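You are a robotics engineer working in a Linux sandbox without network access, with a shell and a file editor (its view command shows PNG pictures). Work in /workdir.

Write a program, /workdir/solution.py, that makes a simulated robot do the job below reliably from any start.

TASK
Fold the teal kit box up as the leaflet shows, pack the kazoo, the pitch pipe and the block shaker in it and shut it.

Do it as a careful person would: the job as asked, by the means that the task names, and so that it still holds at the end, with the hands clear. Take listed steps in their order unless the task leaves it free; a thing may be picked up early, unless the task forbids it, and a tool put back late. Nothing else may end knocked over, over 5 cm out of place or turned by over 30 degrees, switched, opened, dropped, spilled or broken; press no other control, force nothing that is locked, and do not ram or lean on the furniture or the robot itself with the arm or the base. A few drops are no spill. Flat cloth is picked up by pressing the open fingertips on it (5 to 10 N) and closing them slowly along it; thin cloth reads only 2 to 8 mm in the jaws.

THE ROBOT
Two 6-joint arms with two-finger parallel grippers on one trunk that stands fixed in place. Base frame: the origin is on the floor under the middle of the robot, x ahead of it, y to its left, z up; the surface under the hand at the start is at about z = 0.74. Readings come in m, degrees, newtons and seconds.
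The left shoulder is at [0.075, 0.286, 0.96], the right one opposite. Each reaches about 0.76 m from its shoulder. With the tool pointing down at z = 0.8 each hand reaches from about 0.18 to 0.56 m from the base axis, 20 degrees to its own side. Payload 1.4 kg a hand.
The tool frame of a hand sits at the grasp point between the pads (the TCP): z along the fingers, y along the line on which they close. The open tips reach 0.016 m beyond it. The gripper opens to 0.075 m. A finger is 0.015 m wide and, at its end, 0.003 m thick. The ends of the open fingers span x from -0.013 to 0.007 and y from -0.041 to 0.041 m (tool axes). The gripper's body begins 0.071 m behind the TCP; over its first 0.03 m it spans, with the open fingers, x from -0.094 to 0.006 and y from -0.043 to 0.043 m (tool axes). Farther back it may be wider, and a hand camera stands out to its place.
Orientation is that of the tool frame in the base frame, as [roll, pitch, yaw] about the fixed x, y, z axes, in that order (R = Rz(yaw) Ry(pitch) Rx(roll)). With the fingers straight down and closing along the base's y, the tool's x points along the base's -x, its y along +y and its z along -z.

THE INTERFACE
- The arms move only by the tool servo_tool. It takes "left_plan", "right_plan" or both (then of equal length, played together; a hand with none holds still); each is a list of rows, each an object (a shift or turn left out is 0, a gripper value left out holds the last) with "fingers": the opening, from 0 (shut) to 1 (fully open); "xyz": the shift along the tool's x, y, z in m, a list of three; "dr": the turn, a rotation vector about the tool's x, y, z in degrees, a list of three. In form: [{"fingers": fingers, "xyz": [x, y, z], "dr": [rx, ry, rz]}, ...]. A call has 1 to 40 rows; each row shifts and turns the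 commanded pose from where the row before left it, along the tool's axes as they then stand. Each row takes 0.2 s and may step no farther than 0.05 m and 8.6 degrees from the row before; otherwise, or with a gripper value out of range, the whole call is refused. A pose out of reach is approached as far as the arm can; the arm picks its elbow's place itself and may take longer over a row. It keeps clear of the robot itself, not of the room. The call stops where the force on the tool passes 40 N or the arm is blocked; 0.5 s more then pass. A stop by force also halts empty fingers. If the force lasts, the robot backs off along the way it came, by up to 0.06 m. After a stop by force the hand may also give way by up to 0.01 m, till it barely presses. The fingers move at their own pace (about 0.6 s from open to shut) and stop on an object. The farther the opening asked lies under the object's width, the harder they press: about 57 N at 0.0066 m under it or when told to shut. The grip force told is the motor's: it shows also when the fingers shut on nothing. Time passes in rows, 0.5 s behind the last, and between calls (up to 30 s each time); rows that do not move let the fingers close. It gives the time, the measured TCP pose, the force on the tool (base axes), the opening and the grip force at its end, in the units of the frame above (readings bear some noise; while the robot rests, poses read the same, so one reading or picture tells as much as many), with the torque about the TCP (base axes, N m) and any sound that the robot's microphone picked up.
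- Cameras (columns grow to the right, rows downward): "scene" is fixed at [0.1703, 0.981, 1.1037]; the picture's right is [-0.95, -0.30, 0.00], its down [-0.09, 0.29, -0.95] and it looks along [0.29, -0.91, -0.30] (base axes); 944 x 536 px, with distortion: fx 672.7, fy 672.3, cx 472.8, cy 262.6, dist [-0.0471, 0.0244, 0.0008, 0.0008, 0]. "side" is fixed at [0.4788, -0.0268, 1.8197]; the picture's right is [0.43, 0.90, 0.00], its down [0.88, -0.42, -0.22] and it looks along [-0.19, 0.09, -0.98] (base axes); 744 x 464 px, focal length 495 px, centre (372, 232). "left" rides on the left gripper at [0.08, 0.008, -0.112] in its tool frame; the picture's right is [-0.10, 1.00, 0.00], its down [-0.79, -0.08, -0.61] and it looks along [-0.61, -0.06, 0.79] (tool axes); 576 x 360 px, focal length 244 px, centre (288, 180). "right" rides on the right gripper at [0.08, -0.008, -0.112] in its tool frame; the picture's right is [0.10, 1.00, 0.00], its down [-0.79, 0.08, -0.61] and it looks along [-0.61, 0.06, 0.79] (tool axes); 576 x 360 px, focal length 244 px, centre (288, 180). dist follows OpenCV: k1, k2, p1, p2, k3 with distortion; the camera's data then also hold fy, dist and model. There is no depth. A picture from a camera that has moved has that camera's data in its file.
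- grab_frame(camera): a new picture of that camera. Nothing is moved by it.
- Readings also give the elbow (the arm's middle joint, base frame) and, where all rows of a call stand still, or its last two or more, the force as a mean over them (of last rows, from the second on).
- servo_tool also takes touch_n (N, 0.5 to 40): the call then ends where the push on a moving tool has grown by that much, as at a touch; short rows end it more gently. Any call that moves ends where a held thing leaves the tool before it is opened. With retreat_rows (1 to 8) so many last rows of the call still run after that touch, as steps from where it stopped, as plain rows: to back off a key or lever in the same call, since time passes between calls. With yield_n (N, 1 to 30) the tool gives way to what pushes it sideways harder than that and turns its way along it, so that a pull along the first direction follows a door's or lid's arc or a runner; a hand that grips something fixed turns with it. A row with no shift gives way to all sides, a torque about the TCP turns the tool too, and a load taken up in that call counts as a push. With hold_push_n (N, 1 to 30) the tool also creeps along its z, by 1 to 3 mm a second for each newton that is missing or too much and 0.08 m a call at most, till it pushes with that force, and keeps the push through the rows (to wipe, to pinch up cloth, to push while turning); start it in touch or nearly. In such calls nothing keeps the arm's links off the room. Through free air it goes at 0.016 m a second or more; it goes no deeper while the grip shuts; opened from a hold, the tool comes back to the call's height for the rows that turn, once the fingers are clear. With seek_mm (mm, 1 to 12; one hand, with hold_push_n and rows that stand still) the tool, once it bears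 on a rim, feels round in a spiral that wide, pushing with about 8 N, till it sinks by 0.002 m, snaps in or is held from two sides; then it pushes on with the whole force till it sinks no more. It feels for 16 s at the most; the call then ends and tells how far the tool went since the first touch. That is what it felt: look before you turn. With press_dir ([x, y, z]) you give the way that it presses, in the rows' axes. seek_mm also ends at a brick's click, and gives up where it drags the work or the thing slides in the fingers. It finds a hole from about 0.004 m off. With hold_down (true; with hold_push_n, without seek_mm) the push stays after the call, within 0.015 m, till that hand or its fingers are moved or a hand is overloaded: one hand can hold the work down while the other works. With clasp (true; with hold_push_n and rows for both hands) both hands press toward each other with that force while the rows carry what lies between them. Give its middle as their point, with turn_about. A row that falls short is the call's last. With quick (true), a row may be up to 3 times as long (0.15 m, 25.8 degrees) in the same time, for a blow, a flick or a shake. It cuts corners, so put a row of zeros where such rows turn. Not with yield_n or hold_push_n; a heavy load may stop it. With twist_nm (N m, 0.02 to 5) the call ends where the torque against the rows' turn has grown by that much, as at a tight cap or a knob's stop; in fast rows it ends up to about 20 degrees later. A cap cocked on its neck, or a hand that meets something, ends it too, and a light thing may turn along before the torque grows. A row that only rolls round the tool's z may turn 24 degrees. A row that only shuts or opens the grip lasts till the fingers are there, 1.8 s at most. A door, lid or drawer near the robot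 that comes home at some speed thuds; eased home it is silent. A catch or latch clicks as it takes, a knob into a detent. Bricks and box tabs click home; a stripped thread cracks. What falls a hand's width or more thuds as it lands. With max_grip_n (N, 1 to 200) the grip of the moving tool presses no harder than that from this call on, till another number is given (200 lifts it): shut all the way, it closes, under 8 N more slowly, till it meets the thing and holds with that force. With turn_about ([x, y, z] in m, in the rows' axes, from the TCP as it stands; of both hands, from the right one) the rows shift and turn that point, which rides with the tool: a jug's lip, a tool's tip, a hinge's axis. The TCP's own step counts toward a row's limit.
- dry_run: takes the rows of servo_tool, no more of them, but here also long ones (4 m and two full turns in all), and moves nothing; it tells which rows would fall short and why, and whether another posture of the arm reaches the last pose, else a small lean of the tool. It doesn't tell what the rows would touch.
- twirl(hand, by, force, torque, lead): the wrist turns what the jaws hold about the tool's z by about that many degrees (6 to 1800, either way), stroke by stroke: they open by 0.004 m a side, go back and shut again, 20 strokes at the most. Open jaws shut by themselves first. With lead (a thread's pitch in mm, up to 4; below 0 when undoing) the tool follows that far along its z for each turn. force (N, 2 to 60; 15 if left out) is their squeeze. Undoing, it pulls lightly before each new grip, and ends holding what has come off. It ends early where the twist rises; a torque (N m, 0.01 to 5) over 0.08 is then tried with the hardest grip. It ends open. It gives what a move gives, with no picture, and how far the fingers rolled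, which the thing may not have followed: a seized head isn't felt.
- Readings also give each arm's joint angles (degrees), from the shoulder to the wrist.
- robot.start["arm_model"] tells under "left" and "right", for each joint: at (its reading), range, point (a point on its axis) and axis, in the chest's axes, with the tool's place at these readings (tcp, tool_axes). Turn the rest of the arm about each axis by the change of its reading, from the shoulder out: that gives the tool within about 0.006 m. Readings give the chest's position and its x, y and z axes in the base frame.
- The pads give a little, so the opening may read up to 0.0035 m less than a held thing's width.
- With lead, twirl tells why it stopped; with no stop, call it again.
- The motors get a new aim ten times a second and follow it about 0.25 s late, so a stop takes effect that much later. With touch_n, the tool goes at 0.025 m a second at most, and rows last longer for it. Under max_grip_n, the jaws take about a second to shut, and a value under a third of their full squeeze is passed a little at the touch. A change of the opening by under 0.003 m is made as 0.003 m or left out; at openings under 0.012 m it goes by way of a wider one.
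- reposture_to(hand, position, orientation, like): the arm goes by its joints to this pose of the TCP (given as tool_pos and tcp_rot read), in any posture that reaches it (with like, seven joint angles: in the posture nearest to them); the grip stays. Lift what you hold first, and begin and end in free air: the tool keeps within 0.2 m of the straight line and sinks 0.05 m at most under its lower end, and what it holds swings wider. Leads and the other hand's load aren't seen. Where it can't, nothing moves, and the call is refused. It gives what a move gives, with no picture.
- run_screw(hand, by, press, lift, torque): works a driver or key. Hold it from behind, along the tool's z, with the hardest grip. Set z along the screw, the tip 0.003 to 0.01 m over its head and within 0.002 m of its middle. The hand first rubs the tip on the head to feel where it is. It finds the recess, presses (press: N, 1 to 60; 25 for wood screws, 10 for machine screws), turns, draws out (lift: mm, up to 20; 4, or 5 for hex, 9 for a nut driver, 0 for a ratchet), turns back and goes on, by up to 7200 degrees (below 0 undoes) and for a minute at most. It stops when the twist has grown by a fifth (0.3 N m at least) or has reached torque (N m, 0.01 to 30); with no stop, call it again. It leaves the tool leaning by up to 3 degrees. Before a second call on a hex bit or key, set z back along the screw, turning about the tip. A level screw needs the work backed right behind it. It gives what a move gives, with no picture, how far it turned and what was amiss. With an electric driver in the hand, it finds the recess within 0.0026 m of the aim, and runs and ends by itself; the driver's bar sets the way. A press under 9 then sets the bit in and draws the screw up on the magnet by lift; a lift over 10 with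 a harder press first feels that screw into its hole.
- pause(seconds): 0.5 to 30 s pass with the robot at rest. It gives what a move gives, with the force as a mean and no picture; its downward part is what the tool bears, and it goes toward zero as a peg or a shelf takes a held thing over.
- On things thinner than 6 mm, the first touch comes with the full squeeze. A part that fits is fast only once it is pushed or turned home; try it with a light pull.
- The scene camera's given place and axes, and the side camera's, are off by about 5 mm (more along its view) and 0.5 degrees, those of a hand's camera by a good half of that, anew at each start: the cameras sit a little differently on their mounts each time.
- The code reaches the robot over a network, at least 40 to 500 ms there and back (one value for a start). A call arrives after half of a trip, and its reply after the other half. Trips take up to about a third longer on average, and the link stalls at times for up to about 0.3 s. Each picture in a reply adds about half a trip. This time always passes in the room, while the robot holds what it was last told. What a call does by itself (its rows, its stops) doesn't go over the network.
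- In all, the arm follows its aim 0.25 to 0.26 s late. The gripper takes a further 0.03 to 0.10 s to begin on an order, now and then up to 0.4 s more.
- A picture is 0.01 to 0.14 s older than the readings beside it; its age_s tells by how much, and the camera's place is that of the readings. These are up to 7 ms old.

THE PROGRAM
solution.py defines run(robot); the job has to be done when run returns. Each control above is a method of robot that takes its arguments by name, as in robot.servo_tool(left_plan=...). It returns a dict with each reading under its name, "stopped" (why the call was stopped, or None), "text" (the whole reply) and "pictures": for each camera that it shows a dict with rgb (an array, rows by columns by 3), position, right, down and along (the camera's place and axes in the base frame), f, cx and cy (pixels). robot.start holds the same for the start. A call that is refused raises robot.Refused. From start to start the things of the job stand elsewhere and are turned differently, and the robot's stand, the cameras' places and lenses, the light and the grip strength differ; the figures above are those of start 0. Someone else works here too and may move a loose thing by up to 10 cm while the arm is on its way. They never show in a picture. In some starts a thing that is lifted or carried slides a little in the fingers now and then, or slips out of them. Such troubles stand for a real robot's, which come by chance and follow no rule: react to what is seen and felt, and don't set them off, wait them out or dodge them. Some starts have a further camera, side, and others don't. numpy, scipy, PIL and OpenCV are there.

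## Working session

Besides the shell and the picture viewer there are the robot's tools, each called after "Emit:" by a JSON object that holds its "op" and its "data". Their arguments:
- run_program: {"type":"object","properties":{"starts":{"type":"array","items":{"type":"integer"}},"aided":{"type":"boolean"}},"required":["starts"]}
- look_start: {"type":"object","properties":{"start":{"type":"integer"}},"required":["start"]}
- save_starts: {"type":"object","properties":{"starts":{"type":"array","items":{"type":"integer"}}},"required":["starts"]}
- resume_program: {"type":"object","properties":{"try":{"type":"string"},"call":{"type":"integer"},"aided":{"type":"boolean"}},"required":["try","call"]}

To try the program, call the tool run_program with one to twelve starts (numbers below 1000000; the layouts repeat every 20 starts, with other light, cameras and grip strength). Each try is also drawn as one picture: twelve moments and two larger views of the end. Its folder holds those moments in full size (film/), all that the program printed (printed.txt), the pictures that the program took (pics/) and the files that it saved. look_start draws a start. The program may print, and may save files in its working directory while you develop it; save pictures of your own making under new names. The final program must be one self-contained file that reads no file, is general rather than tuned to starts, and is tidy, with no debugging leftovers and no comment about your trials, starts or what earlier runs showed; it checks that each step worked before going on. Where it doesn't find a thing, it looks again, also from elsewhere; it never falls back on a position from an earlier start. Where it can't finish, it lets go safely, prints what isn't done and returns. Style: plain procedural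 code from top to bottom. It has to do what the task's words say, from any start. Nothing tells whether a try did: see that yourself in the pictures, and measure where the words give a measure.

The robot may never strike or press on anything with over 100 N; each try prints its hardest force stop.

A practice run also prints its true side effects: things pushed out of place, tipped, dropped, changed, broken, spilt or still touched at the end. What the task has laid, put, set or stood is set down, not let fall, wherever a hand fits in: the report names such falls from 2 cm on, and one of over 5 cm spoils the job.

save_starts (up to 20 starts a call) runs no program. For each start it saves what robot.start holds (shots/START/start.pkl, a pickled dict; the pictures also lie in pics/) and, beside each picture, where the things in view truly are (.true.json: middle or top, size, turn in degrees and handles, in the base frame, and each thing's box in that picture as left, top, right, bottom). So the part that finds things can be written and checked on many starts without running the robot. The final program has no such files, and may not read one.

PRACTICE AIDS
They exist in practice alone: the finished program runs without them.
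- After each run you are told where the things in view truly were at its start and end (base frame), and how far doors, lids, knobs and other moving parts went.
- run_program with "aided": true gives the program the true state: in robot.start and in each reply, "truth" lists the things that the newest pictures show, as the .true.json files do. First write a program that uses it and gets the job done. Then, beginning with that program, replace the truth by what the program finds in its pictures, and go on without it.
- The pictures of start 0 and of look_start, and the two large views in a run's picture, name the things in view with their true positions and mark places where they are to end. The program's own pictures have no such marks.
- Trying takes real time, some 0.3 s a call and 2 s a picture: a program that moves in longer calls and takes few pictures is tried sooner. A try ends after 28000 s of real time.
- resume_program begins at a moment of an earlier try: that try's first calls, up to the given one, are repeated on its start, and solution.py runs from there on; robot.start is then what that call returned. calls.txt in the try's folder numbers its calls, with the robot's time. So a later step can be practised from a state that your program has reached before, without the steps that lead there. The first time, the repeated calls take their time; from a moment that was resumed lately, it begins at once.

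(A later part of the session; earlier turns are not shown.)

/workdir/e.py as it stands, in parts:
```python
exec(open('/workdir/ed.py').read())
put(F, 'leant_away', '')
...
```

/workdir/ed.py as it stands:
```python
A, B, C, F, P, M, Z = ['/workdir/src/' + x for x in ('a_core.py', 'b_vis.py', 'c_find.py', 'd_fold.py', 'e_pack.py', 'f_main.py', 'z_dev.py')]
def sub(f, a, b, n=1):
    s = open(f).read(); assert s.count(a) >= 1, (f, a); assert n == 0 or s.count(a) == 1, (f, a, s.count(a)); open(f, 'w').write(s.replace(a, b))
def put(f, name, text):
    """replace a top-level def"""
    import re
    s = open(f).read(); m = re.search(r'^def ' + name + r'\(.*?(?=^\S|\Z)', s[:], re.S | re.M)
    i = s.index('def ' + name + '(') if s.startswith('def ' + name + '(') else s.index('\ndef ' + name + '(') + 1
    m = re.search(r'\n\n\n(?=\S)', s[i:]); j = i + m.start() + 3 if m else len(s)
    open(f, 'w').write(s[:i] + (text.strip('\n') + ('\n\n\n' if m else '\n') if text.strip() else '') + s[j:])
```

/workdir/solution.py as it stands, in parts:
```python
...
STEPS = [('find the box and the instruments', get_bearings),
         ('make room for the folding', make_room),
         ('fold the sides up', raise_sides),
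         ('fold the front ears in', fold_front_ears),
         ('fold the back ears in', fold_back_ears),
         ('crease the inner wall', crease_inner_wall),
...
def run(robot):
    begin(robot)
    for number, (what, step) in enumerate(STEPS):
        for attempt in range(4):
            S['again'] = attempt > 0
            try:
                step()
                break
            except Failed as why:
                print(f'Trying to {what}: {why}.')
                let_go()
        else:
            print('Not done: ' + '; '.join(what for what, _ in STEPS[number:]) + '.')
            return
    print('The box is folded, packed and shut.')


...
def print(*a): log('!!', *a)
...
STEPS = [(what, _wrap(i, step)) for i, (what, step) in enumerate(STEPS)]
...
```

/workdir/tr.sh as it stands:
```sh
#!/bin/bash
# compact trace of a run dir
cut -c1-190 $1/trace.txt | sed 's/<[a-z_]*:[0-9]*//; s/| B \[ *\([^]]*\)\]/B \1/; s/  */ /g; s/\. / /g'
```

```bash
cd /workdir && cat src/d_fold.py
```

```text
# ---------------------------------------------------------------- folding

FOLD_X = -48         # mm along the front wall at which the right hand folds the inner wall over
FLAP_REST = 53       # degrees at which the lid's flap is left, so that it will press on the front wall
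ROLL = 34            # degrees by which the hand rolls about its inner fingertip in a pinch
# Flaps that the left hand raises from the table: its yaw, and the middle of the flap's free edge.
FLAPS = {'far side': (-90, (126.6, 0)), 'near side': (-90, (-126.6, 0)), 'inner wall': (0, (-15, -180.8)),
         'far wing': (-90, (113.5, 226)), 'near wing': (-90, (-113.5, 226)), 'lid flap': (0, (0, 331.2))}
# Ears: the hand that sweeps them round, and its yaw.
EARS = {'near front ear': ('right', -45), 'far front ear': ('right', -60),
        'near back ear': ('left', 50), 'far back ear': ('left', 65)}


def slide_once(goal, spots):
    """Press a fingertip of each hand on its spot of the card, and slide the box towards goal (x, y, yaw)."""
    first = S['est'][BOX].copy()

    def tip(hand, share, height=0):
        origin, axes = box_frame(first + share * (goal - first))
        return origin + axes @ [*spots[hand], 1 + height] * MM

    leans = {hand: leant(hand, [tip(hand, share, height) for share in (0, 1) for height in (0, 75)], R)
             for hand, R in (('left', aim(0, (-12, 0))), ('right', aim(20, (25, 0))))}
    for hand in HANDS:
        travel(hand, (tip(hand, 0, 75), leans[hand], 0, NO_PUSH))
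    move(step=20, **{hand: [(tip(hand, 0, 12), leans[hand], 0, NO_PUSH)] for hand in HANDS})
    move(step=3, **{hand: [(tip(hand, 0), leans[hand], 0, -push * UP) for push in (0, 1.5, 3, 3, 6)] for hand in HANDS})
    landed = {hand: (tip_pose(hand)[0] - tip(hand, 0)) * [1, 1, 0] for hand in HANDS}
    ways = {hand: unit(tip(hand, 1) - tip(hand, 0)) for hand in HANDS}
    move(step=5, rest=2, **{hand: [(tip(hand, share) + landed[hand], leans[hand], 0, 3 * ways[hand] - 6 * UP)
                                   for share in np.linspace(0, 1, 5)] for hand in HANDS})
    for _ in range(3):
        lags = {hand: (tip(hand, 1) + landed[hand] + 0.004 * ways[hand] - tip_pose(hand)[0]) * [1, 1, 0] for hand in HANDS}
        if max(lags[hand] @ ways[hand] for hand in HANDS) < 0.0025:
            break
        move(step=2, rest=1, **{hand: [(S['hand'][hand]['goal'][0] + np.clip(lags[hand], -0.008, 0.008), leans[hand], 0,
                                        S['hand'][hand]['push'])] for hand in HANDS})
    ends = {hand: np.r_[tip_pose(hand)[0][:2], tip(hand, 1)[2]] for hand in HANDS}
    move(step=12, **{hand: [(ends[hand] + height * MM * UP, leans[hand], 0, -push * UP)
                            for height, push in ((0, 6), (0, 0), (75, 0))] for hand in HANDS})
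    S['est'][BOX] = first + 0.95 * (goal - first)
    box_may_have_moved(5 + 0.1 * np.linalg.norm((goal - first)[:2]), 3)


def slide_box(goal, left, right):
    """Slide the box till it stands near goal (x, y, yaw), with the hands on the card's middle line at these y."""
    for slack in (1, 1, 1.3, 1.6, 2, 2):
        look_over_box()
        if (abs(goal - S['est'][BOX]) < slack * np.array([7, 18, 3.5])).all():
            return
        x = np.clip(330 - min(goal[0], S['est'][BOX][0]), -20, 45)
        slide_once(np.array(goal, float), {'left': (max(x, 10), left), 'right': (x, right)})
        park('right')
    raise Failed('the box does not slide to where it can be folded')


def pinch(name, inside, top):
    """One stroke that pins the card with one fingertip, so far inside a crease, and bends the flap towards top degrees.

    The outer pad takes the flap's edge and the hand rolls about the inner fingertip. Each stroke leaves the flap
    steeper; once its edge slides up the pad, closing the fingers lays it over. The card sets while it is held.
    """
    hand, (yaw, middle) = 'left', FLAPS[name]
    axis = np.array([*PANELS[name][2], 0.0])
    inward = np.cross(axis, UP)
    depth = (np.array([*PANELS[name][1], 0]) - [*middle, 0]) @ inward
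    hinge = np.array([*middle, 2.0]) + depth * inward
    edge = on_panel(name, (*middle, 0))
    outside, high = max(0, (hinge - edge) @ inward), edge[2]
    flat = high < 16
    inside = min(inside, 29, 71 - depth) if flat else min(inside, 67 - outside)
    squeeze, weight, shove = (21, 24, 6) if flat else (8, 20, 2)   # a fresh crease is stiff
    wide = min(75, inside + outside + 9 + high / 5)
    cos = np.cos(np.radians(ROLL))
    R = aim(yaw) @ tipped(hand, [at(hinge + (inside - wide / 2) * inward + z * UP, aim(yaw)) for z in (0, 70)])

    def pose(roll, gap, order, push=weight, z=0, side=0):
        Q = turn(axis * roll)
        pin = hinge + (inside + S['landing'].get(name, 0)) * inward + (z + 7 * abs(R[2, 0])) * UP
        return at(pin - Q @ inward * gap / 2, Q @ R, order, side * inward - push * UP)

    def go(*poses, **how):
        move(**how, **{hand: poses})

    def pinned():
        closing = box_frame()[1].T @ tip_pose(hand)[1][:, 1]
        return (tip_in_box(hand) - hinge) @ inward + abs(closing @ inward) * gap_of(hand) / 2

    def gap_at(degrees):
        if degrees < 90 + ROLL:
            return (pinned() - 2.5) * cos + depth * np.cos(np.radians(degrees - ROLL))
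        slope = np.radians(176 - degrees)
        return ((pinned() - 2.5) * np.sin(slope) - CARD / 2 * np.cos(slope)) / np.sin(slope + np.radians(ROLL))

    go(pose(-2, wide, wide, 0, high + 20), pose(-2, wide, wide, 0, 7), step=15, grip=200)
    for again in (True, False):
        settle(hand)
        go(*(pose(-2, wide, wide, push, -1) for push in (0, 1.5, 3, 4.5)), pose(-2, wide, wide, 15), step=3)
        miss = inside - pinned()
        if not again or abs(miss) < 3.5:
            break
        lifted = [pose(-2, wide, wide, 0), pose(-2, wide, wide, 0, 7)]
        S['landing'][name] = np.clip(S['landing'].get(name, 0) + 0.7 * miss, -7, 7)
        go(*lifted, pose(-2, wide, wide, 0, 7), step=3)
    steep = inside * cos + depth * np.cos(np.radians(min(top - ROLL, 60)))
    steep = min(steep, 0.95 * depth) if flat else steep
    go(pose(-2, max(steep, inside + outside), steep, weight - 3), step=2.5, grip=squeeze, rest=4)
    rolls = np.r_[np.arange(-1.2, 10, 0.8), np.arange(10, ROLL + 0.1, 1.5)] if flat else np.arange(1, ROLL + 0.1, 3)
    gaps = inside * np.cos(np.radians(rolls)) + np.sqrt(np.maximum(0, depth ** 2 - (high + inside * np.sin(np.radians(rolls))) ** 2))
    go(*(pose(roll, max(steep, gap), steep, side=shove) for roll, gap in zip(rolls, gaps)), rest=3)
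    if gap_of(hand) < steep + 2 and not flat and top > 100:
        upright = gap_at(min(top, 115))
        go(pose(ROLL, upright, upright, side=2), step=1, rest=4)
        if gap_of(hand) < upright + 3 and top > 115 and pinned() > inside - 7:
            go(pose(ROLL, gap_at(top), None, side=2), step=2)
            send({hand: [{'fingers': gap_at(top) / 75}] + [{}] * 6}, 13)
        wait(6)
    wait(7)
    go(*(pose(ROLL, gap, gap, 12) for gap in np.linspace(gap_of(hand), wide, 6)[1:]),
       pose(ROLL, wide, wide, 0), pose(ROLL, wide, wide, 0, 15), pose(0, wide, wide, 0, 70), step=8, grip=200)
    box_may_have_moved(*((4, 1) if holds('right') else (12, 3)))


def raise_flap(name, inside, top, enough):
    """Pinch a flap till it stays at this angle by itself."""
    (yaw, (x, y)), first = FLAPS[name], S['est'][BOX].copy()
    view = (0.6 * x, y) if yaw else (x, y - 55 * np.sign(y))
    for _ in range(12):
        look('left', at((*view, 80), aim(yaw)), *S['angles'].keys() & [name])
        if S['angles'].setdefault(name, 0) >= enough:
            return
        if (abs(S['est'][BOX] - first) > [25, 40, 9]).any():
            raise Failed('the box has slid from its place')
        try:
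            pinch(name, inside, top)
        except Stopped:
            lift('left', 70, 75)
            box_may_have_moved(8, 3)
    raise Failed(f'the {name} does not stay up')


def sweep_ear(name, past):
    """Sweep an ear round with the shut fingers, well past its place, and keep it there till it sets."""
    hand, yaw = EARS[name]
    across, along = np.sign(np.mean(PANELS[name][3], 0))
    radius = np.ptp(np.array(PANELS[name][3])[:, 1]) - 19

    def spot(degrees, clear=0, above=0):
        point = (across * (81.5 + 18), PANELS[name][1][1] + along * radius, -8 - clear)
        return at(on_panel(name, point, {**S['angles'], name: degrees}) + above * UP, aim(yaw))[0]

    start = min(angle(name), 75)
    R = leant(hand, [spot(start, 22, 50), spot(90), spot(140)], at((0, 0, 0), aim(yaw))[1])
    travel(hand, (spot(start, 22, 50), R, 0, NO_PUSH))
    move(step=10, **{hand: [(spot(start, 22), R, 0, NO_PUSH)]})
    move(step=6, **{hand: [(spot(degrees), R, 0, NO_PUSH) for degrees in np.linspace(start, past, 15)]})
    wait(12)
    move(step=10, **{hand: [(p, R, 0, NO_PUSH) for p in [*map(spot, (140, 125, 110, 95, 80)), spot(72, 5)]]})
    lift(hand)


def look_at_ears(names):
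    """Measure a pair of ears from the middle line of the box."""
    if EARS[names[0]][0] == 'left':
        look('left', at((0, 100, 110), aim(-80, (-10, 0))), *names)
    else:
        look('right', at((0, -100, 110), aim(85, (15, 0))), *names)


def fold_ears(names, enough):
    """Sweep these ears till each stays in by itself; the other hand has to hold the box."""
    for past in (156, 162, 168):
        for name in names:
            if angle(name) < enough:
                sweep_ear(name, past)
                S['angles'][name] = 80
        look_at_ears(names)
        if min(angle(name) for name in names) >= enough:
            break
    if min(angle(name) for name in names) < enough - 12:
        raise Failed('an ear does not stay in')


def pull_front_wall():
    """Take the inner wall by its faces, pull the front wall upright by it, and keep it so till the crease sets."""
    def pose(wall, bent, gap=0, depth=30, push=(0, 0)):
        folded = {'front wall': wall, 'wall top': 0.15 * bent, 'inner wall': 0.85 * bent}
        return at(on_panel('inner wall', (-15, -180.8 + depth, 0), folded), aim(0, (90 - wall - bent, 0)), gap, (0, *push))

    wall, bent = angle('front wall'), angle('wall top', 'inner wall')
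    travel('right', pose(wall, bent, 45, -25))
    move(step=10, grip=200, right=[pose(wall, bent, 36, 14)])
    settle('right')
    move(step=6, right=[pose(wall, bent, 30)])
    if not 0.7 < close_on('right', 30) < 8:
        raise Failed('the fingers missed the inner wall')
    move(step=5, right=[pose(wall + (90 - wall) * s, bent * (1 - s), push=(5 * s, 3 - 2 * s)) for s in np.linspace(0.125, 1, 8)])
    wait(8)
    S['angles'].update({'front wall': 51, 'wall top': 0, 'inner wall': 34})
    move(step=8, right=[pose(70, 20), pose(52, 38), pose(52, 38, 45), pose(52, 38, 45), pose(52, 38, 45, -20)])


def hold_side():
    """Take the far side by its faces with the left hand, which sets it upright, and press the box down by it.

    The hand leans well towards the lid, which leaves the other one room at the front wall.
    """
    def pose(gap, z=14):
        return at((77.5 + max(gap, 8) / 2, 33, z), R, gap)

    R = aim(-90, (-42, 0))
    R = R @ tipped('left', [pose(36, z) for z in (14, 80)])
    travel('left', pose(36, 80))
    move(step=15, grip=200, left=[pose(36, 48)])
    settle('left')
    move(step=8, left=[pose(gap) for gap in (36, 30, 24, 18, 13, 8)])
    if not 0.7 < close_on('left', 35) < 6:
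        raise Failed("the fingers missed the box's side")
    move(left=[at((81.5, 33, 14), R, None, (0, 0, -10))])


def release_side():
    p, R = S['hand']['left']['goal']
    insist('left', [(p, R, 24, NO_PUSH), (p - 0.1 * R[:, 2] + 0.015 * UP, R, 24, NO_PUSH)], step=15, rest=2, grip=200)
    park('left')


def roll_inner_wall():
    """Push the inner wall over the ears with one fingertip, and squeeze it against the front wall.

    An inner wall that is curled already gives that fingertip no hold, so the other one then pushes the front wall up.
    The two walls form a wedge between the fingertips, and the hand leans by half its angle so that they don't slip off.
    """
    def by_inner(y, z, lean, gap, push=0):
        R = aim(0, (lean, 0))
        return at(np.array([FOLD_X, y, z]) - R[:, 1] * gap / 2, R, gap, (0, 0, -push))

    def by_outer(lean, gap, push):
        R = aim(0, (lean, 0))
        return at(np.array([FOLD_X, -88, 15]) + R[:, 1] * gap / 2, R, gap, (0, 0, -push))

    if angle('front wall', 'wall top', 'inner wall') < 115:
        path = [(-148, 112, 22, 56), (-143, 72, 26, 56), (-115, 73, 33, 62), (-90, 81, 42, 68), (-70, 77, 46, 70),
                (-58, 66, 45, 64, 2), (-54, 53, 42, 56, 4), (-53, 47, 40, 52, 6)]
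    else:
        path = [(-105, 125, 35, 66), (-90, 78, 46, 68), (-62, 78, 46, 68), (-46, 81, 46, 64), (-42, 74, 44, 54),
                (-50, 54, 30, 40, 2), (-53, 45, 26, 41, 5), (-53, 44, 36, 50, 6)]
    path = [by_inner(*waypoint) for waypoint in path]
    move(step=12, grip=200, right=path[:2])
    move(step=5, angle=3, right=path[2:5])
    insist('right', path[5:], step=4, angle=3)
    S['angles'].update({'wall top': 20, 'inner wall': 80})
    insist('right', [by_outer(*wedge) for wedge in ((34, 42, 6), (24, 32, 6), (12, 21, 4), (0, 15, 0))],
           step=2, angle=2, rest=1, grip=25)
    if gap_of('right') > 19 or tip_in_box('right')[2] > 32:
        raise Failed('the inner wall does not fold down over the ears')


def press_tabs_home():
    """Tilt the hand along the folded wall till the fingers' roots bear on its top, and press the tabs into their slots.

    The fingertips in turn squeeze, which brings the tabs over the slots, and ease off, which lets the inner wall sink.
    """
    def pose(z, push, gap=None):
        return at((x, -82, z), aim(0, (0, 22)), gap, (0, 0, -push))

    x = FOLD_X
    insist('right', [pose(18, 0)], step=2, angle=3, rest=1)
    x -= np.clip(tip_in_box('right')[0] - FOLD_X, 0, 15)
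    S['bearing']['right'] = ROOT
    insist('right', [pose(14, 3), pose(14, 8)], step=2, rest=1)
    for push in (13, 17, 20, 22, 23, 23, 23):
        if S['clicks'] < 2:
            insist('right', [pose(14, push)], rest=1)
            insist('right', [pose(14, push, close_on('right', 20) + 3.8)], rest=3)
    if S['clicks'] < 2:
        raise Failed("the inner wall's tabs do not click into their slots")


def slide_for_front(margin):
    """Slide the blank to where both hands work well at its front, and at least so far (mm) from the leaflet."""
    slide_box((min(WORK_X, S['room'] - margin), FRONT_Y, 0), 115, -115)


def raise_sides():
    for name, margin in (('far side', 152), ('near side', 128)):
        if angle(name) < 72:
            slide_for_front(margin)
            hold_down('right', (0, -140, 2), aim(0, (30, 0)))
            raise_flap(name, 30, 133, 72)
            park('right')


def crease_inner_wall():
    """Bend the inner wall up, as a handle for the front wall.

    At first the fingertip pins the narrow wall top, whose own crease has to stay stiff to carry the wall over the ears.
    """
    for stroke, enough in (((6, 90), 10), ((34, 135), 60)):
        if angle('inner wall') < enough:
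            slide_for_front(135)
            raise_flap('inner wall', *stroke, enough)


def fold_front_ears():
    look_over_box()
    hold_down('left', (0, 120, 2), aim(-10, (-15, 0)))
    fold_ears(['near front ear', 'far front ear'], 74)
    park('left')


def fold_back_ears():
    """Fold the back ears in, and set the near side up again, which sweeping its ears has pushed outwards."""
    look('right', at((0, -110, 110), aim(0, (15, 0))))
    hold_down('right', (0, -115, 2), aim(0, (20, 0)))
    fold_ears(['near back ear', 'far back ear'], 66)
    places = [at((x, 20, z), aim(0))[0] for x, z in ((-112, 85), (-112, 36), (-88, 36))]
    R = leant('left', places, at((0, 0, 0), aim(-90))[1])
    travel('left', (places[0], R, 0, NO_PUSH))
    move(step=6, left=[(places[k], R, 0, NO_PUSH) for k in (1, 2, 2, 2, 1, 0)])
    park('right')
    look('left', at((0, 40, 110), aim(-90)), 'near side', 'far side')


def slide_for_lid(x, margin, yaw):
    """Slide the box to where its front wall and its lid are both in good reach, at least so far (mm) from the leaflet."""
    slide_box((min(x, S['room'] - margin), LID_Y, yaw), 245, -15)


def look_at_front():
    """Measure the box's place from the right hand; after a failed attempt, also how the front wall has been left."""
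    look('right', at((-15, -165, 115), aim(0, (15, 0))), *(['front wall', 'inner wall'] if S['again'] else []))


def raise_front_wall():
    slide_for_lid(360, 120, 0)
    hold_side()
    look_at_front()
    if angle('front wall') < 35:
        pull_front_wall()


def lock_front_wall():
    """Roll the inner wall over the ears, and press till both tabs click into their slots."""
    if S['clicks'] < 2:
        if not holds('left'):
            slide_for_lid(360, 120, 0)
            hold_side()
        look_at_front()
        roll_inner_wall()
        if S['clicks'] < 2:
            press_tabs_home()
        lift('right', 100, 30)
        park('right')
        release_side()
    S['angles'].update({'front wall': 89.5, 'wall top': 81.5, 'inner wall': 97.5, 'near side': 89, 'far side': 89,
                        'near front ear': 90, 'far front ear': 90})


def raise_wings_and_flap():
    for name, place, stroke, enough in (('far wing', (360, 140, 0), (34, 158), 86),
                                        ('near wing', (378, 108, -2), (34, 158), 86),
                                        ('lid flap', (378, 108, -2), (30, 115), 60)):
        if angle(name) < enough:
            slide_for_lid(*place)
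            hold_down('right', (0, 0, 3), aim(0, (30, 0)))
            raise_flap(name, *stroke, enough)
            park('right')


def hold_front_wall():
    """Press the right hand's fingertips on the narrow top of the locked front wall."""
    y = S['landing'].get('wall top', -79.5)
    hold_down('right', (0, y, 47), aim(0, (40, 0)))
    if tip_in_box('right')[2] < 36:
        S['landing']['wall top'] = y + (2.5 if tip_in_box('right')[1] < -81 else -2.5)
        raise Failed('the fingers missed the top of the front wall')


def square_back_ears():
    """With the sides locked upright, bend the back ears in till they let the back wall come up."""
    names = ['near back ear', 'far back ear']
    look_at_ears(names)
    if min(angle(name) for name in names) < 86:
        hold_front_wall()
        fold_ears(names, 86)


def raise_back_wall():
    """Take the lid by its flap and swing it upright, drawn straight with the back wall so that only their crease bends."""
    def pose(wall, gap=0, depth=9, pull=0, flap=None):
        flap = bent - wall / 2 if flap is None else flap
        way = np.array([0, np.cos(np.radians(wall)), np.sin(np.radians(wall))])
        return at(on_panel('lid flap', (0, 295.2 + depth, 0), {'back wall': wall, 'lid flap': flap}) + pull * way,
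                  turn([wall + flap - 90, 0, 0]) @ aim(0, (0, -min(35, 15 + wall / 3))), gap, pull * way)

    for _ in range(3):
        look('left', at((0, 250, 150), aim(0)), 'back wall', 'lid flap')
        start, bent = max(0, angle('back wall')), max(angle('lid flap'), 60)
        if start > 28:
            S['angles']['lid flap'] = FLAP_REST
            lift('right', 90)
            return
        lift('right', 75)
        hold_down('right', (0, -20, 3), aim(0, (30, 0)), 14)
        travel('left', pose(start, 50, 60))
        move(step=10, left=[pose(start, 36, 24)])
        settle('left')
        move(step=6, left=[pose(start, 22)])
        if close_on('left', 25) < 0.7:
            raise Failed("the fingers missed the lid's flap")
        move(step=6, angle=3, left=[pose(wall, pull=min(1.5, wall / 10)) for wall in np.linspace(start + 5, 90, 10)])
        wait(12)
        move(step=8, left=[pose(wall, pull=1) for wall in (80, 70, 60, 50)] + [pose(45, flap=FLAP_REST + 3)]
             + [pose(45, 45, depth, flap=FLAP_REST + 3) for depth in (9, 9, 9, 60)])
        S['angles']['back wall'] = 40
    raise Failed('the back wall does not stay up')
```

```bash
cd /workdir && for s in 103 136; do echo "## $s"; awk '/== 10 /{f=1} f' runs/109_start$s/log.txt | cut -c1-190 | head -60; done
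```

```text
## 103
[552 1669s real 1857] == 10 raise_back_wall | nS89 FW89 nFE90 WT82 IW97 BW38 nBE86 fS90 fFE90 fBE87 nW89 fW91 LF52 | box [370.  46.  -2.]
   resume 10 at 553
  556 fit r ok 101/127 d[-1. -0.  0.]  box [370.  48.  -2.] err [-0.  2. -0.]
  562 spot kazoo n1 [ 201.5 -199.5  219. ] true [ 207. -195.   42.   13.    0.]
  592 spot kazoo n1 [ 201.  -198.5  219. ] true [ 207. -195.   42.   13.    0.]
!! Trying to pack the instruments: the fingers missed the kazoo.
[597 1744s real 1913] FAILED | nS89 FW89 nFE90 WT82 IW97 BW38 nBE86 fS90 fFE90 fBE87 nW89 fW91 LF52 | box [370.  46.  -2.] | l [-63.4 370.3 242.3] g0.0 | r [-160.9 -253.9    4.3] g0.0
  609 fit r ok 95/126 d[ 0. -0.  0.]  box [370.  48.  -2.] err [-0.  2.  0.]
  621 spot kazoo n1 [ 227.5 -280.   219. ] true [ 233. -273.   44.   13.    0.]
  627 spot kazoo n1 [ 227. -279.  222.] true [ 233. -273.   44.   13.    0.]
  651 spot kazoo n1 [ 226.5 -278.   222. ] true [ 233. -273.   44.   13.    0.]
  669 spot kazoo n1 [ 425.5 -237.   162. ] true [ 428. -236.  162.   13.    0.]
  677 fit r ok 78/107 d[-0.  0. -0.]  box [369.  48.  -2.] err [-1.  2.  0.]
  686 fit r ok 105/133 d[-2.  2.  0.]  box [371.  46.  -2.] err [ 1.  0. -0.]
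  686 spot kazoo n1 [330.5  50.6 267. ] true [330.  54.  88.  16.   0.]
  688 spot pitch n1 [ 565. -142.    0.] true [ 566. -137.  110.    9.    0.]
   TEXT stopped in row 7 (right hand): the held thing left the tool; the commanded pose is now the measured one
!! Trying to pack the instruments: a move was cut short (stopped in row 7 (right hand): the held thing left the tool; the commanded pose is now the measured one).
[697 1927s real 2047] FAILED | nS89 FW89 nFE90 WT82 IW97 BW38 nBE86 fS90 fFE90 fBE87 nW89 fW91 LF52 | box [370.  46.  -2.] | l [-66.5 371.5 242. ] g0.0 | r [ 201.1 -178.9   64. ] g26.2
  709 fit r ok 107/128 d[ 1. -2.  0.]  box [370.  48.  -2.] err [-0.  2. -0.]
  709 spot kazoo n1 [329.1  52.3 267. ] true [330.  54.  88.  16.   0.]
  711 spot pitch n1 [ 561.  -147.5    0. ] true [ 562. -144.  111.    9.    0.]
  720 fit r ok 40/77 d[1. 0. 0.]  box [369.  48.  -2.] err [-1.  2. -0.]
  729 fit r ok 91/128 d[-1.  0.  0.]  box [369.  48.  -2.] err [-1.  2. -0.]
  729 spot pitch n1 [392.6  12.7   0. ] true [391.   9.   1.  12.   0.]
  729 spot kazoo n1 [328.6  52.2 267. ] true [330.  54.  88.  16.   0.]
  737 spot block n1 [ 335.5 -185.5   39. ] true [ 337. -183.   38.   15.    0.]
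  745 fit r ok 50/85 d[ 1. -0.  0.]  box [369.  48.  -2.] err [-1.  2. -0.]
  753 fit r ok 107/130 d[-2.  2. -0.]  box [371.  46.  -2.] err [ 1.  0. -0.]
  753 spot pitch n1 [392.5  11.2   0. ] true [391.   9.   1.  12.   0.]
  753 spot kazoo n1 [330.   50.7 267. ] true [330.  54.  88.  16.   0.]
  753 spot block n1 [395.5  86.2  87. ] true [394.  79.  88.  18.   0.]
[753 2038s real 2135] == 11 pack | nS89 FW89 nFE90 WT82 IW97 BW38 nBE86 fS90 fFE90 fBE87 nW89 fW91 LF52 | box [370.  46.  -2.]
   resume 11 at 754
  757 fit l ok 95/175 d[2. 2. 0.]  box [370.  46.  -1.] err [-0. -0.  1.]
  760 fit r ok 75/170 d[ 3. -4.  1.]  box [369.  48.  -2.] err [-1.  2.  0.]
  792 fit r ok 123/134 d[-0. -3.  1.]  box [368.  52.  -2.] err [-1.  4.  0.]
  795 fit l ok 222/238 d[-2.  6.  0.] L90/92(n77) box [368.  47.  -2.] err [-1. -1. -0.]
  796 LID open 2 true 0.9 LF87
  805 fit r ok 131/143 d[-1. -3.  1.]  box [371.  50.  -2.] err [ 2.  2. -0.]
  808 fit l ok 173/197 d[4. 3. 0.] L96/92(n0) box [368.  47.  -2.] err [-1. -1. -0.]
  809 LID open -4 true 0.5 LF87
[809 2247s real 2346] == 12 shut | nS89 FW89 nFE90 WT82 IW97 BW87 nBE89 fS90 fFE90 fBE89 L92 nW89 fW91 LF87 | box [369.  48.  -2.]
   resume 12 at 810
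!! The box is folded, packed and shut.
## 136
[591 1451s real 1684] == 10 raise_back_wall | FW89 fS89 WT81 nS89 fFE90 BW38 IW98 nFE90 fBE87 nBE86 nW93 fW87 LF53 | box [363.  46.  -3.]
   resume 10 at 592
  595 fit r ok 90/126 d[ 2.  0. -1.]  box [362.  48.  -3.] err [-1.  2. -0.]
  601 spot kazoo n1 [ 303.5 -253.5   30. ] true [ 296. -254.   32.   13.    0.]
  625 spot kazoo n1 [ 303.  -252.5   30. ] true [ 296. -254.   32.   13.    0.]
  651 spot kazoo n1 [ 339. -222.   21.] true [ 330. -223.   16.   13.    0.]
  659 fit r ok 64/100 d[-0. -1. -1.]  box [362.  49.  -3.] err [-1.  3.  0.]
  667 fit r ok 104/133 d[-1.  2. -1.]  box [363.  47.  -3.] err [-0.  1. -0.]
  667 spot kazoo n1 [322.5  49.8  84. ] true [323.  42.  87.  16.   0.]
  674 spot pitch n1 [ 203.5 -139.     0. ] true [ 200. -140.   26.    9.    0.]
  699 spot pitch n1 [ 201.  -138.5    0. ] true [ 200. -140.   26.    9.    0.]
!! Trying to pack the instruments: the fingers missed the pitch pipe.
[704 1600s real 1788] FAILED | FW89 fS89 WT81 nS89 fFE90 BW38 IW98 nFE90 fBE87 nBE86 nW93 fW87 LF53 | box [363.  46.  -3.] | l [-64.5 370.6 242.2] g0.0 | r [-152.7 -193.8    3.8] g0.1
  716 fit r ok 97/128 d[ 1. -2. -0.]  box [361.  48.  -3.] err [-2.  2. -0.]
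  716 spot kazoo n1 [320.8  51.4  87. ] true [323.  42.  87.  16.   0.]
  723 spot pitch n1 [210.5 -40.5   0. ] true [206. -42.  26.   9.   0.]
  742 spot pitch n1 [206.5 -38.5   0. ] true [206. -42.  26.   9.   0.]
  779 spot pitch n1 None true [206. -42.  26.   9.   0.]
  794 spot pitch n6 [207.5 -45.    0. ] true [206. -42.  26.   9.   0.]
  816 spot pitch n1 [206.5 -38.5   0. ] true [206. -42.  26.   9.   0.]
  843 spot pitch n1 [ 335.5 -221.     0. ] true [ 333. -221.   42.    9.    0.]
  851 fit r ok 40/73 d[ 2. -0.  0.]  box [361.  49.  -4.] err [-2.  3. -1.]
  860 fit r ok 106/131 d[-2.  1. -0.]  box [362.  48.  -3.] err [-1.  2. -0.]
  860 spot pitch n1 [382.    9.8   0. ] true [383.   7. 112.  12.   0.]
  860 spot kazoo n1 [321.   50.8  84. ] true [323.  42.  87.  16.   0.]
  863 spot block n1 [ 424.  -209.5   21. ] true [ 425. -207.   19.   15.    0.]
   TEXT stopped in row 7 (right hand): the held thing left the tool; the commanded pose is now the measured one
!! Trying to pack the instruments: a move was cut short (stopped in row 7 (right hand): the held thing left the tool; the commanded pose is now the measured one).
[870 1773s real 1927] FAILED | FW89 fS89 WT81 nS89 fFE90 BW38 IW98 nFE90 fBE87 nBE86 nW93 fW87 LF53 | box [363.  46.  -3.] | l [-62.1 369.6 242.2] g0.0 | r [  48.3 -184.8   64.7] g0.0
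  881 fit r ok 107/129 d[ 1. -0. -0.]  box [361.  48.  -3.] err [-2.  2. -0.]
  881 spot pitch n1 [381.4  10.3   0. ] true [383.   7. 112.  12.   0.]
  881 spot kazoo n1 [320.4  51.3  87. ] true [323.  42.  87.  16.   0.]
  884 spot block n1 [ 405. -167.   24.] true [ 402. -167.   22.   15.    0.]
  890 spot block n1 [ 404. -165.   24.] true [ 402. -167.   22.   15.    0.]
  898 fit r ok 51/89 d[ 1. -0. -0.]  box [361.  49.  -4.] err [-2.  3. -1.]
  907 fit r ok 104/110 d[-1.  1. -1.]  box [361.  48.  -3.] err [-2.  2. -0.]
  907 spot pitch n1 [383.3  11.6   0. ] true [383.   7. 112.  12.   0.]
  907 spot kazoo n1 [320.8  52.6  84. ] true [323.  42.  87.  16.   0.]
  907 spot block n1 [387.8  83.6  84. ] true [388.  73.  87.  18.   0.]
[907 1828s real 1972] == 11 pack | FW89 fS89 WT81 nS89 fFE90 BW38 IW98 nFE90 fBE87 nBE86 nW93 fW87 LF53 | box [363.  46.  -3.]
   resume 11 at 908
  911 fit l ok 145/294 d[-2.  2.  1.]  box [363.  46.  -3.] err [ 0.  0. -0.]
  915 fit r ok 73/154 d[-0. -1.  0.]  box [362.  48.  -3.] err [-1.  2.  0.]
  946 fit r ok 95/142 d[ 1. -0.  0.]  box [362.  48.  -3.] err [-0.  3.  0.]
  949 fit l ok 223/240 d[-3.  5. -0.] L90/91(n76) box [361.  44.  -3.] err [-1. -1. -0.]
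  950 LID open 2 true 2.1 LF88
  959 fit r ok 92/146 d[-1. -2.  1.]  box [364.  47.  -4.] err [ 2.  2. -1.]
  962 fit l ok 217/229 d[4. 4. 0.] L90/92(n75) box [362.  43.  -4.] err [-0. -2. -1.]
  963 LID open 2 true 0.7 LF87
[963 2016s real 2154] == 12 shut | FW89 fS89 WT81 nS89 fFE90 BW87 IW98 nFE90 fBE89 nBE89 L92 nW92 fW87 LF87 | box [362.  45.  -3.]
   resume 12 at 964
!! The box is folded, packed and shut.
```

```bash
cd /workdir && cat t2.sh; ./t2.sh 109_start103 585 600 | cut -c1-200; echo; ./t2.sh 109_start103 685 705 | cut -c1-220; echo;  ./t2.sh 109_start136 690 708 | cut -c1-200; echo; ./t2.sh 109_start136 855 878 | cut -c1-220
```

```text
#!/bin/bash
# t2.sh DIR FROMCALL [TO]
./tr.sh runs/$1 | awk -v a=$2 -v b=${3:-9999} '$1>=a && $1<=b' | sed 's/stopped in row.*left the tool.*/SLIP/; s/ [0-9]*s / /' | cut -c1-140
grep -E "ERR|TEXT.*reach" runs/$1/log.txt | cut -c1-260
591 travel:250 | B 370 46 -2 | r[-127.7 -229.2 73 ] g74.9/0 F[-1 -2 2.] 
593 travel:250 | B 370 46 -2 | r[-160 -251.4 65.8] g74.9/0 F[ 3 1 -2.] 
594 take:1439 | B 370 46 -2 | r[-148.4 -241.9 29.6] g46.1/0 F[2 1 0.] 
595 take:1441 | B 370 46 -2 | r[-160.9 -252.7 4.2] g46.1/0 F[1 1 5.] 
596 close_on:334 | B 370 46 -2 | r[-160.9 -253.9 4.3] g0.0/37 F[-0 0 2.] 
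597 close_on:334 | B 370 46 -2 | r[-160.9 -253.9 4.3] g0.0/37 F[-0 -0 2.] 
599 insist:279 | B 370 46 -2 | r[-160.9 -253.9 4.3] g0.0/36 F[-0 -0 2.] 

685 travel:250 | B 370 46 -2 | r[ -0.8 -45.7 104.2] g74.9/0 F[-2 -3 -1.] 
687 travel:250 | B 370 46 -2 | r[ 176.6 -188.3 78.3] g74.9/0 F[-7 -2 -1.] 
689 travel:250 | B 370 46 -2 | r[ 201.4 -179.7 66 ] g74.9/0 F[-7 -2 0.] 
690 take:1439 | B 370 46 -2 | r[ 193.1 -184 40 ] g74.9/0 F[-1 -1 1.] 
691 settle:326 | B 370 46 -2 | r[ 191.2 -183 30.5] g74.9/0 F[-5 -2 1.] 
692 settle:326 | B 370 46 -2 | r[ 190.8 -182.5 30.6] g74.9/0 F[ 6 3 -1.] 
693 settle:326 | B 370 46 -2 | r[ 191.2 -182.6 32.1] g74.9/0 F[ 4 2 -0.] 
694 take:1441 | B 370 46 -2 | r[ 199.3 -179.5 2.6] g74.9/0 F[-9 -3 1.] 
695 close_on:334 | B 370 46 -2 | r[ 201.7 -178.7 2.9] g53.1/15 F[-0 -1 0.] 
696 close_on:334 | B 370 46 -2 | r[ 201.7 -178.7 2.9] g53.1/14 F[-1 -0 1.] 
697 take:1445 | B 370 46 -2 | r[ 201.1 -178.9 64 ] g26.2/0 F[ 1 -1 0.] SLIP
699 set_down:1453 | B 370 46 -2 | r[ 201.2 -180.3 63.9] g0.0/4 F[2 1 1.] 
700 insist:279 | B 370 46 -2 | r[ 201.2 -180.5 63.9] g0.0/4 F[-0 0 -0.] 
701 insist:279 | B 370 46 -2 | r[ 200.5 -180.9 117 ] g0.0/4 F[-1 -1 -1.] 
702 travel:250 | B 370 46 -2 | r[ -30.1 -468.2 241 ] g0.0/4 F[ 3 -0 1.] 
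703 insist:279 | B 370 46 -2 | l[-66.5 371.5 242 ] g0.0/29 F[-0 0 -0.] 
705 insist:279 | B 370 46 -2 | l[-66.5 371.5 242 ] g0.0/29 F[1 1 0.] 

690 insist:279 | B 363 46 -3 | r[ -46.9 -251.3 220.9] g75.0/0 F[-0 0 0.] 
692 insist:279 | B 363 46 -3 | r[ -46.9 -251.3 220.9] g75.0/0 F[-1 0 1.] 
698 travel:250 | B 363 46 -3 | r[-141.9 -193.3 83.8] g75.0/0 F[ 1 -0 1.] 
700 travel:250 | B 363 46 -3 | r[-151.9 -194.7 66.3] g75.0/0 F[1 1 2.] 
701 take:1439 | B 363 46 -3 | r[-149.2 -194.2 35 ] g75.0/0 F[-0 0 2.] 
702 take:1441 | B 363 46 -3 | r[-152 -193.6 4.2] g75.0/0 F[ 1 -0 1.] 
703 close_on:334 | B 363 46 -3 | r[-152.7 -193.8 3.8] g0.1/0 F[ 0 -1 1.] 
704 close_on:334 | B 363 46 -3 | r[-152.7 -193.8 3.8] g0.1/0 F[ 0 -0 2.] 
706 insist:279 | B 363 46 -3 | r[-152.7 -193.8 3.8] g0.1/0 F[0 0 2.] 
708 insist:279 | B 363 46 -3 | r[-151.6 -193.9 120.3] g0.1/0 F[ 1 -1 -2.] 

855 set_down:1458 | B 363 46 -3 | r[ 22.1 -38.6 6.5] g53.1/15 F[-1 0 1.] 
856 set_down:1460 | B 363 46 -3 | r[ 24.8 -49.1 46.3] g65.1/0 F[ 3 2 -2.] 
857 insist:279 | B 363 46 -3 | r[ 24.8 -49.1 46.3] g65.1/0 F[ 2 3 -1.] 
858 insist:279 | B 363 46 -3 | r[ 23.8 -51.2 91.5] g65.1/0 F[-1 0 -2.] 
859 travel:250 | B 363 46 -3 | r[ -0.9 -43.4 105.1] g75.0/0 F[-1 -4 -0.] 
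862 travel:250 | B 363 46 -3 | r[ 57.9 -262.5 79.7] g75.0/0 F[3 1 0.] 
864 travel:250 | B 363 46 -3 | r[ 73.7 -253.2 63.5] g75.0/0 F[-3 -2 2.] 
865 take:1439 | B 363 46 -3 | r[ 67.2 -256.4 33.6] g58.0/0 F[ 0 0 -0.] 
866 take:1441 | B 363 46 -3 | r[ 75.1 -253.2 2.4] g58.0/0 F[-2 -1 1.] 
867 close_on:334 | B 363 46 -3 | r[ 78.5 -251.8 2.9] g33.6/15 F[-1 -0 0.] 
868 close_on:334 | B 363 46 -3 | r[ 78.5 -251.8 2.9] g33.6/14 F[-0 -1 -0.] 
869 take:1445 | B 363 46 -3 | r[ 75.7 -252.7 65.3] g33.6/14 F[ 1 -0 -2.] 
870 pack:1538 | B 363 46 -3 | r[ 48.3 -184.8 64.7] g0.0/26 F[ 0 0 -1.] SLIP
872 insist:279 | B 363 46 -3 | r[ 48.2 -184.6 64.6] g0.0/26 F[-1 -1 -0.] 
873 insist:279 | B 363 46 -3 | r[ 47.8 -185.6 117.5] g0.0/26 F[-1 -1 -1.] 
874 travel:250 | B 363 46 -3 | r[ -13.2 -468.7 240.1] g0.0/25 F[-0 -0 -1.] 
875 insist:279 | B 363 46 -3 | l[-62.2 369.6 242.2] g0.0/9 F[-1 0 -1.] 
877 insist:279 | B 363 46 -3 | l[-62.2 369.6 242.2] g0.0/9 F[-1 -0 0.] 
878 travel:250 | B 363 46 -3 | l[-63.6 369.5 239.7] g0.0/9 F[1 1 1.] 
```

```bash
cd /workdir && python3 - <<'E'
exec(open('/workdir/ed.py').read())
sub(M, "for attempt in range(4):", "for attempt in range(6):")
s = open(A).read()
if not s.startswith('"""'):
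    open(A, 'w').write('''"""Fold the teal kit box up, pack the kazoo, the pitch pipe and the block shaker in it, and shut it.

The hands' cameras fit a model of the blank to its edges. That tells where the box stands, how far each crease
is bent, and by how much the arms' readings are off. The steps of the job are listed in STEPS, at the end.
"""
''' + s)
E
cat > final.sh <<'E'
#!/bin/sh
cd /workdir; cat src/[a-y]_*.py | grep -v '# DEV$' > solution.py; python3 -c "import solution"
E
chmod +x final.sh && ./final.sh && wc solution.py && grep -n -i -E "DEV|trial|truth|open\(|pickle|debug|start [0-9]|run [0-9]" solution.py; python3 -m pyflakes solution.py 2>&1 | head; python3 - <<'E'
import ast, re, collections
s = open('/workdir/solution.py').read(); t = ast.parse(s)
names = collections.Counter(n.id for n in ast.walk(t) if isinstance(n, ast.Name) and isinstance(n.ctx, ast.Load))
for n in ast.walk(t):
    if isinstance(n, (ast.FunctionDef, ast.ClassDef)) and not names[n.name]: print('unused def', n.name)
for n in t.body:
    if isinstance(n, ast.Assign):
        for x in ast.walk(n.targets[0]):
            if isinstance(x, ast.Name) and not names[x.id]: print('unused const', x.id)
    if isinstance(n, (ast.Import, ast.ImportFrom)):
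        for a in n.names:
            if not names[a.asname or a.name]: print('unused import', a.name)
for f in ast.walk(t):
    if isinstance(f, ast.FunctionDef):
        loads = {n.id for n in ast.walk(f) if isinstance(n, ast.Name) and isinstance(n.ctx, ast.Load)}
        st = {n.id for n in ast.walk(f) if isinstance(n, ast.Name) and isinstance(n.ctx, ast.Store)} | {a.arg for a in f.args.args}
        if st - loads - {'_'}: print(f.name, st - loads - {'_'})
print(max(len(l) for l in s.splitlines()), sum(len(l) > 130 for l in s.splitlines()))
print(collections.Counter(re.findall(r"S\['(\w+)'\]", s)))
E
```

```text
 1747 11334 82444 solution.py
python3.13: No module named pyflakes
unused def run
139 3
Counter({'est': 31, 'hand': 26, 'angles': 19, 'items': 14, 'cov': 13, 'arm': 6, 'robot': 6, 'clicks': 5, 'loose': 5, 'landing': 5, 'source': 5, 'reply': 4, 'room': 4, 'bearing': 3, 'flap_spot': 3, 'mounted': 2, 'again': 2})
```

```bash
cd /workdir && rm -rf my/src_v15 && cp -r src my/src_v15 && cp solution.py my/final_v15.py && md5sum solution.py
```

```text
9f7af1fa4d6365d7ee0187240dea193d  solution.py
```

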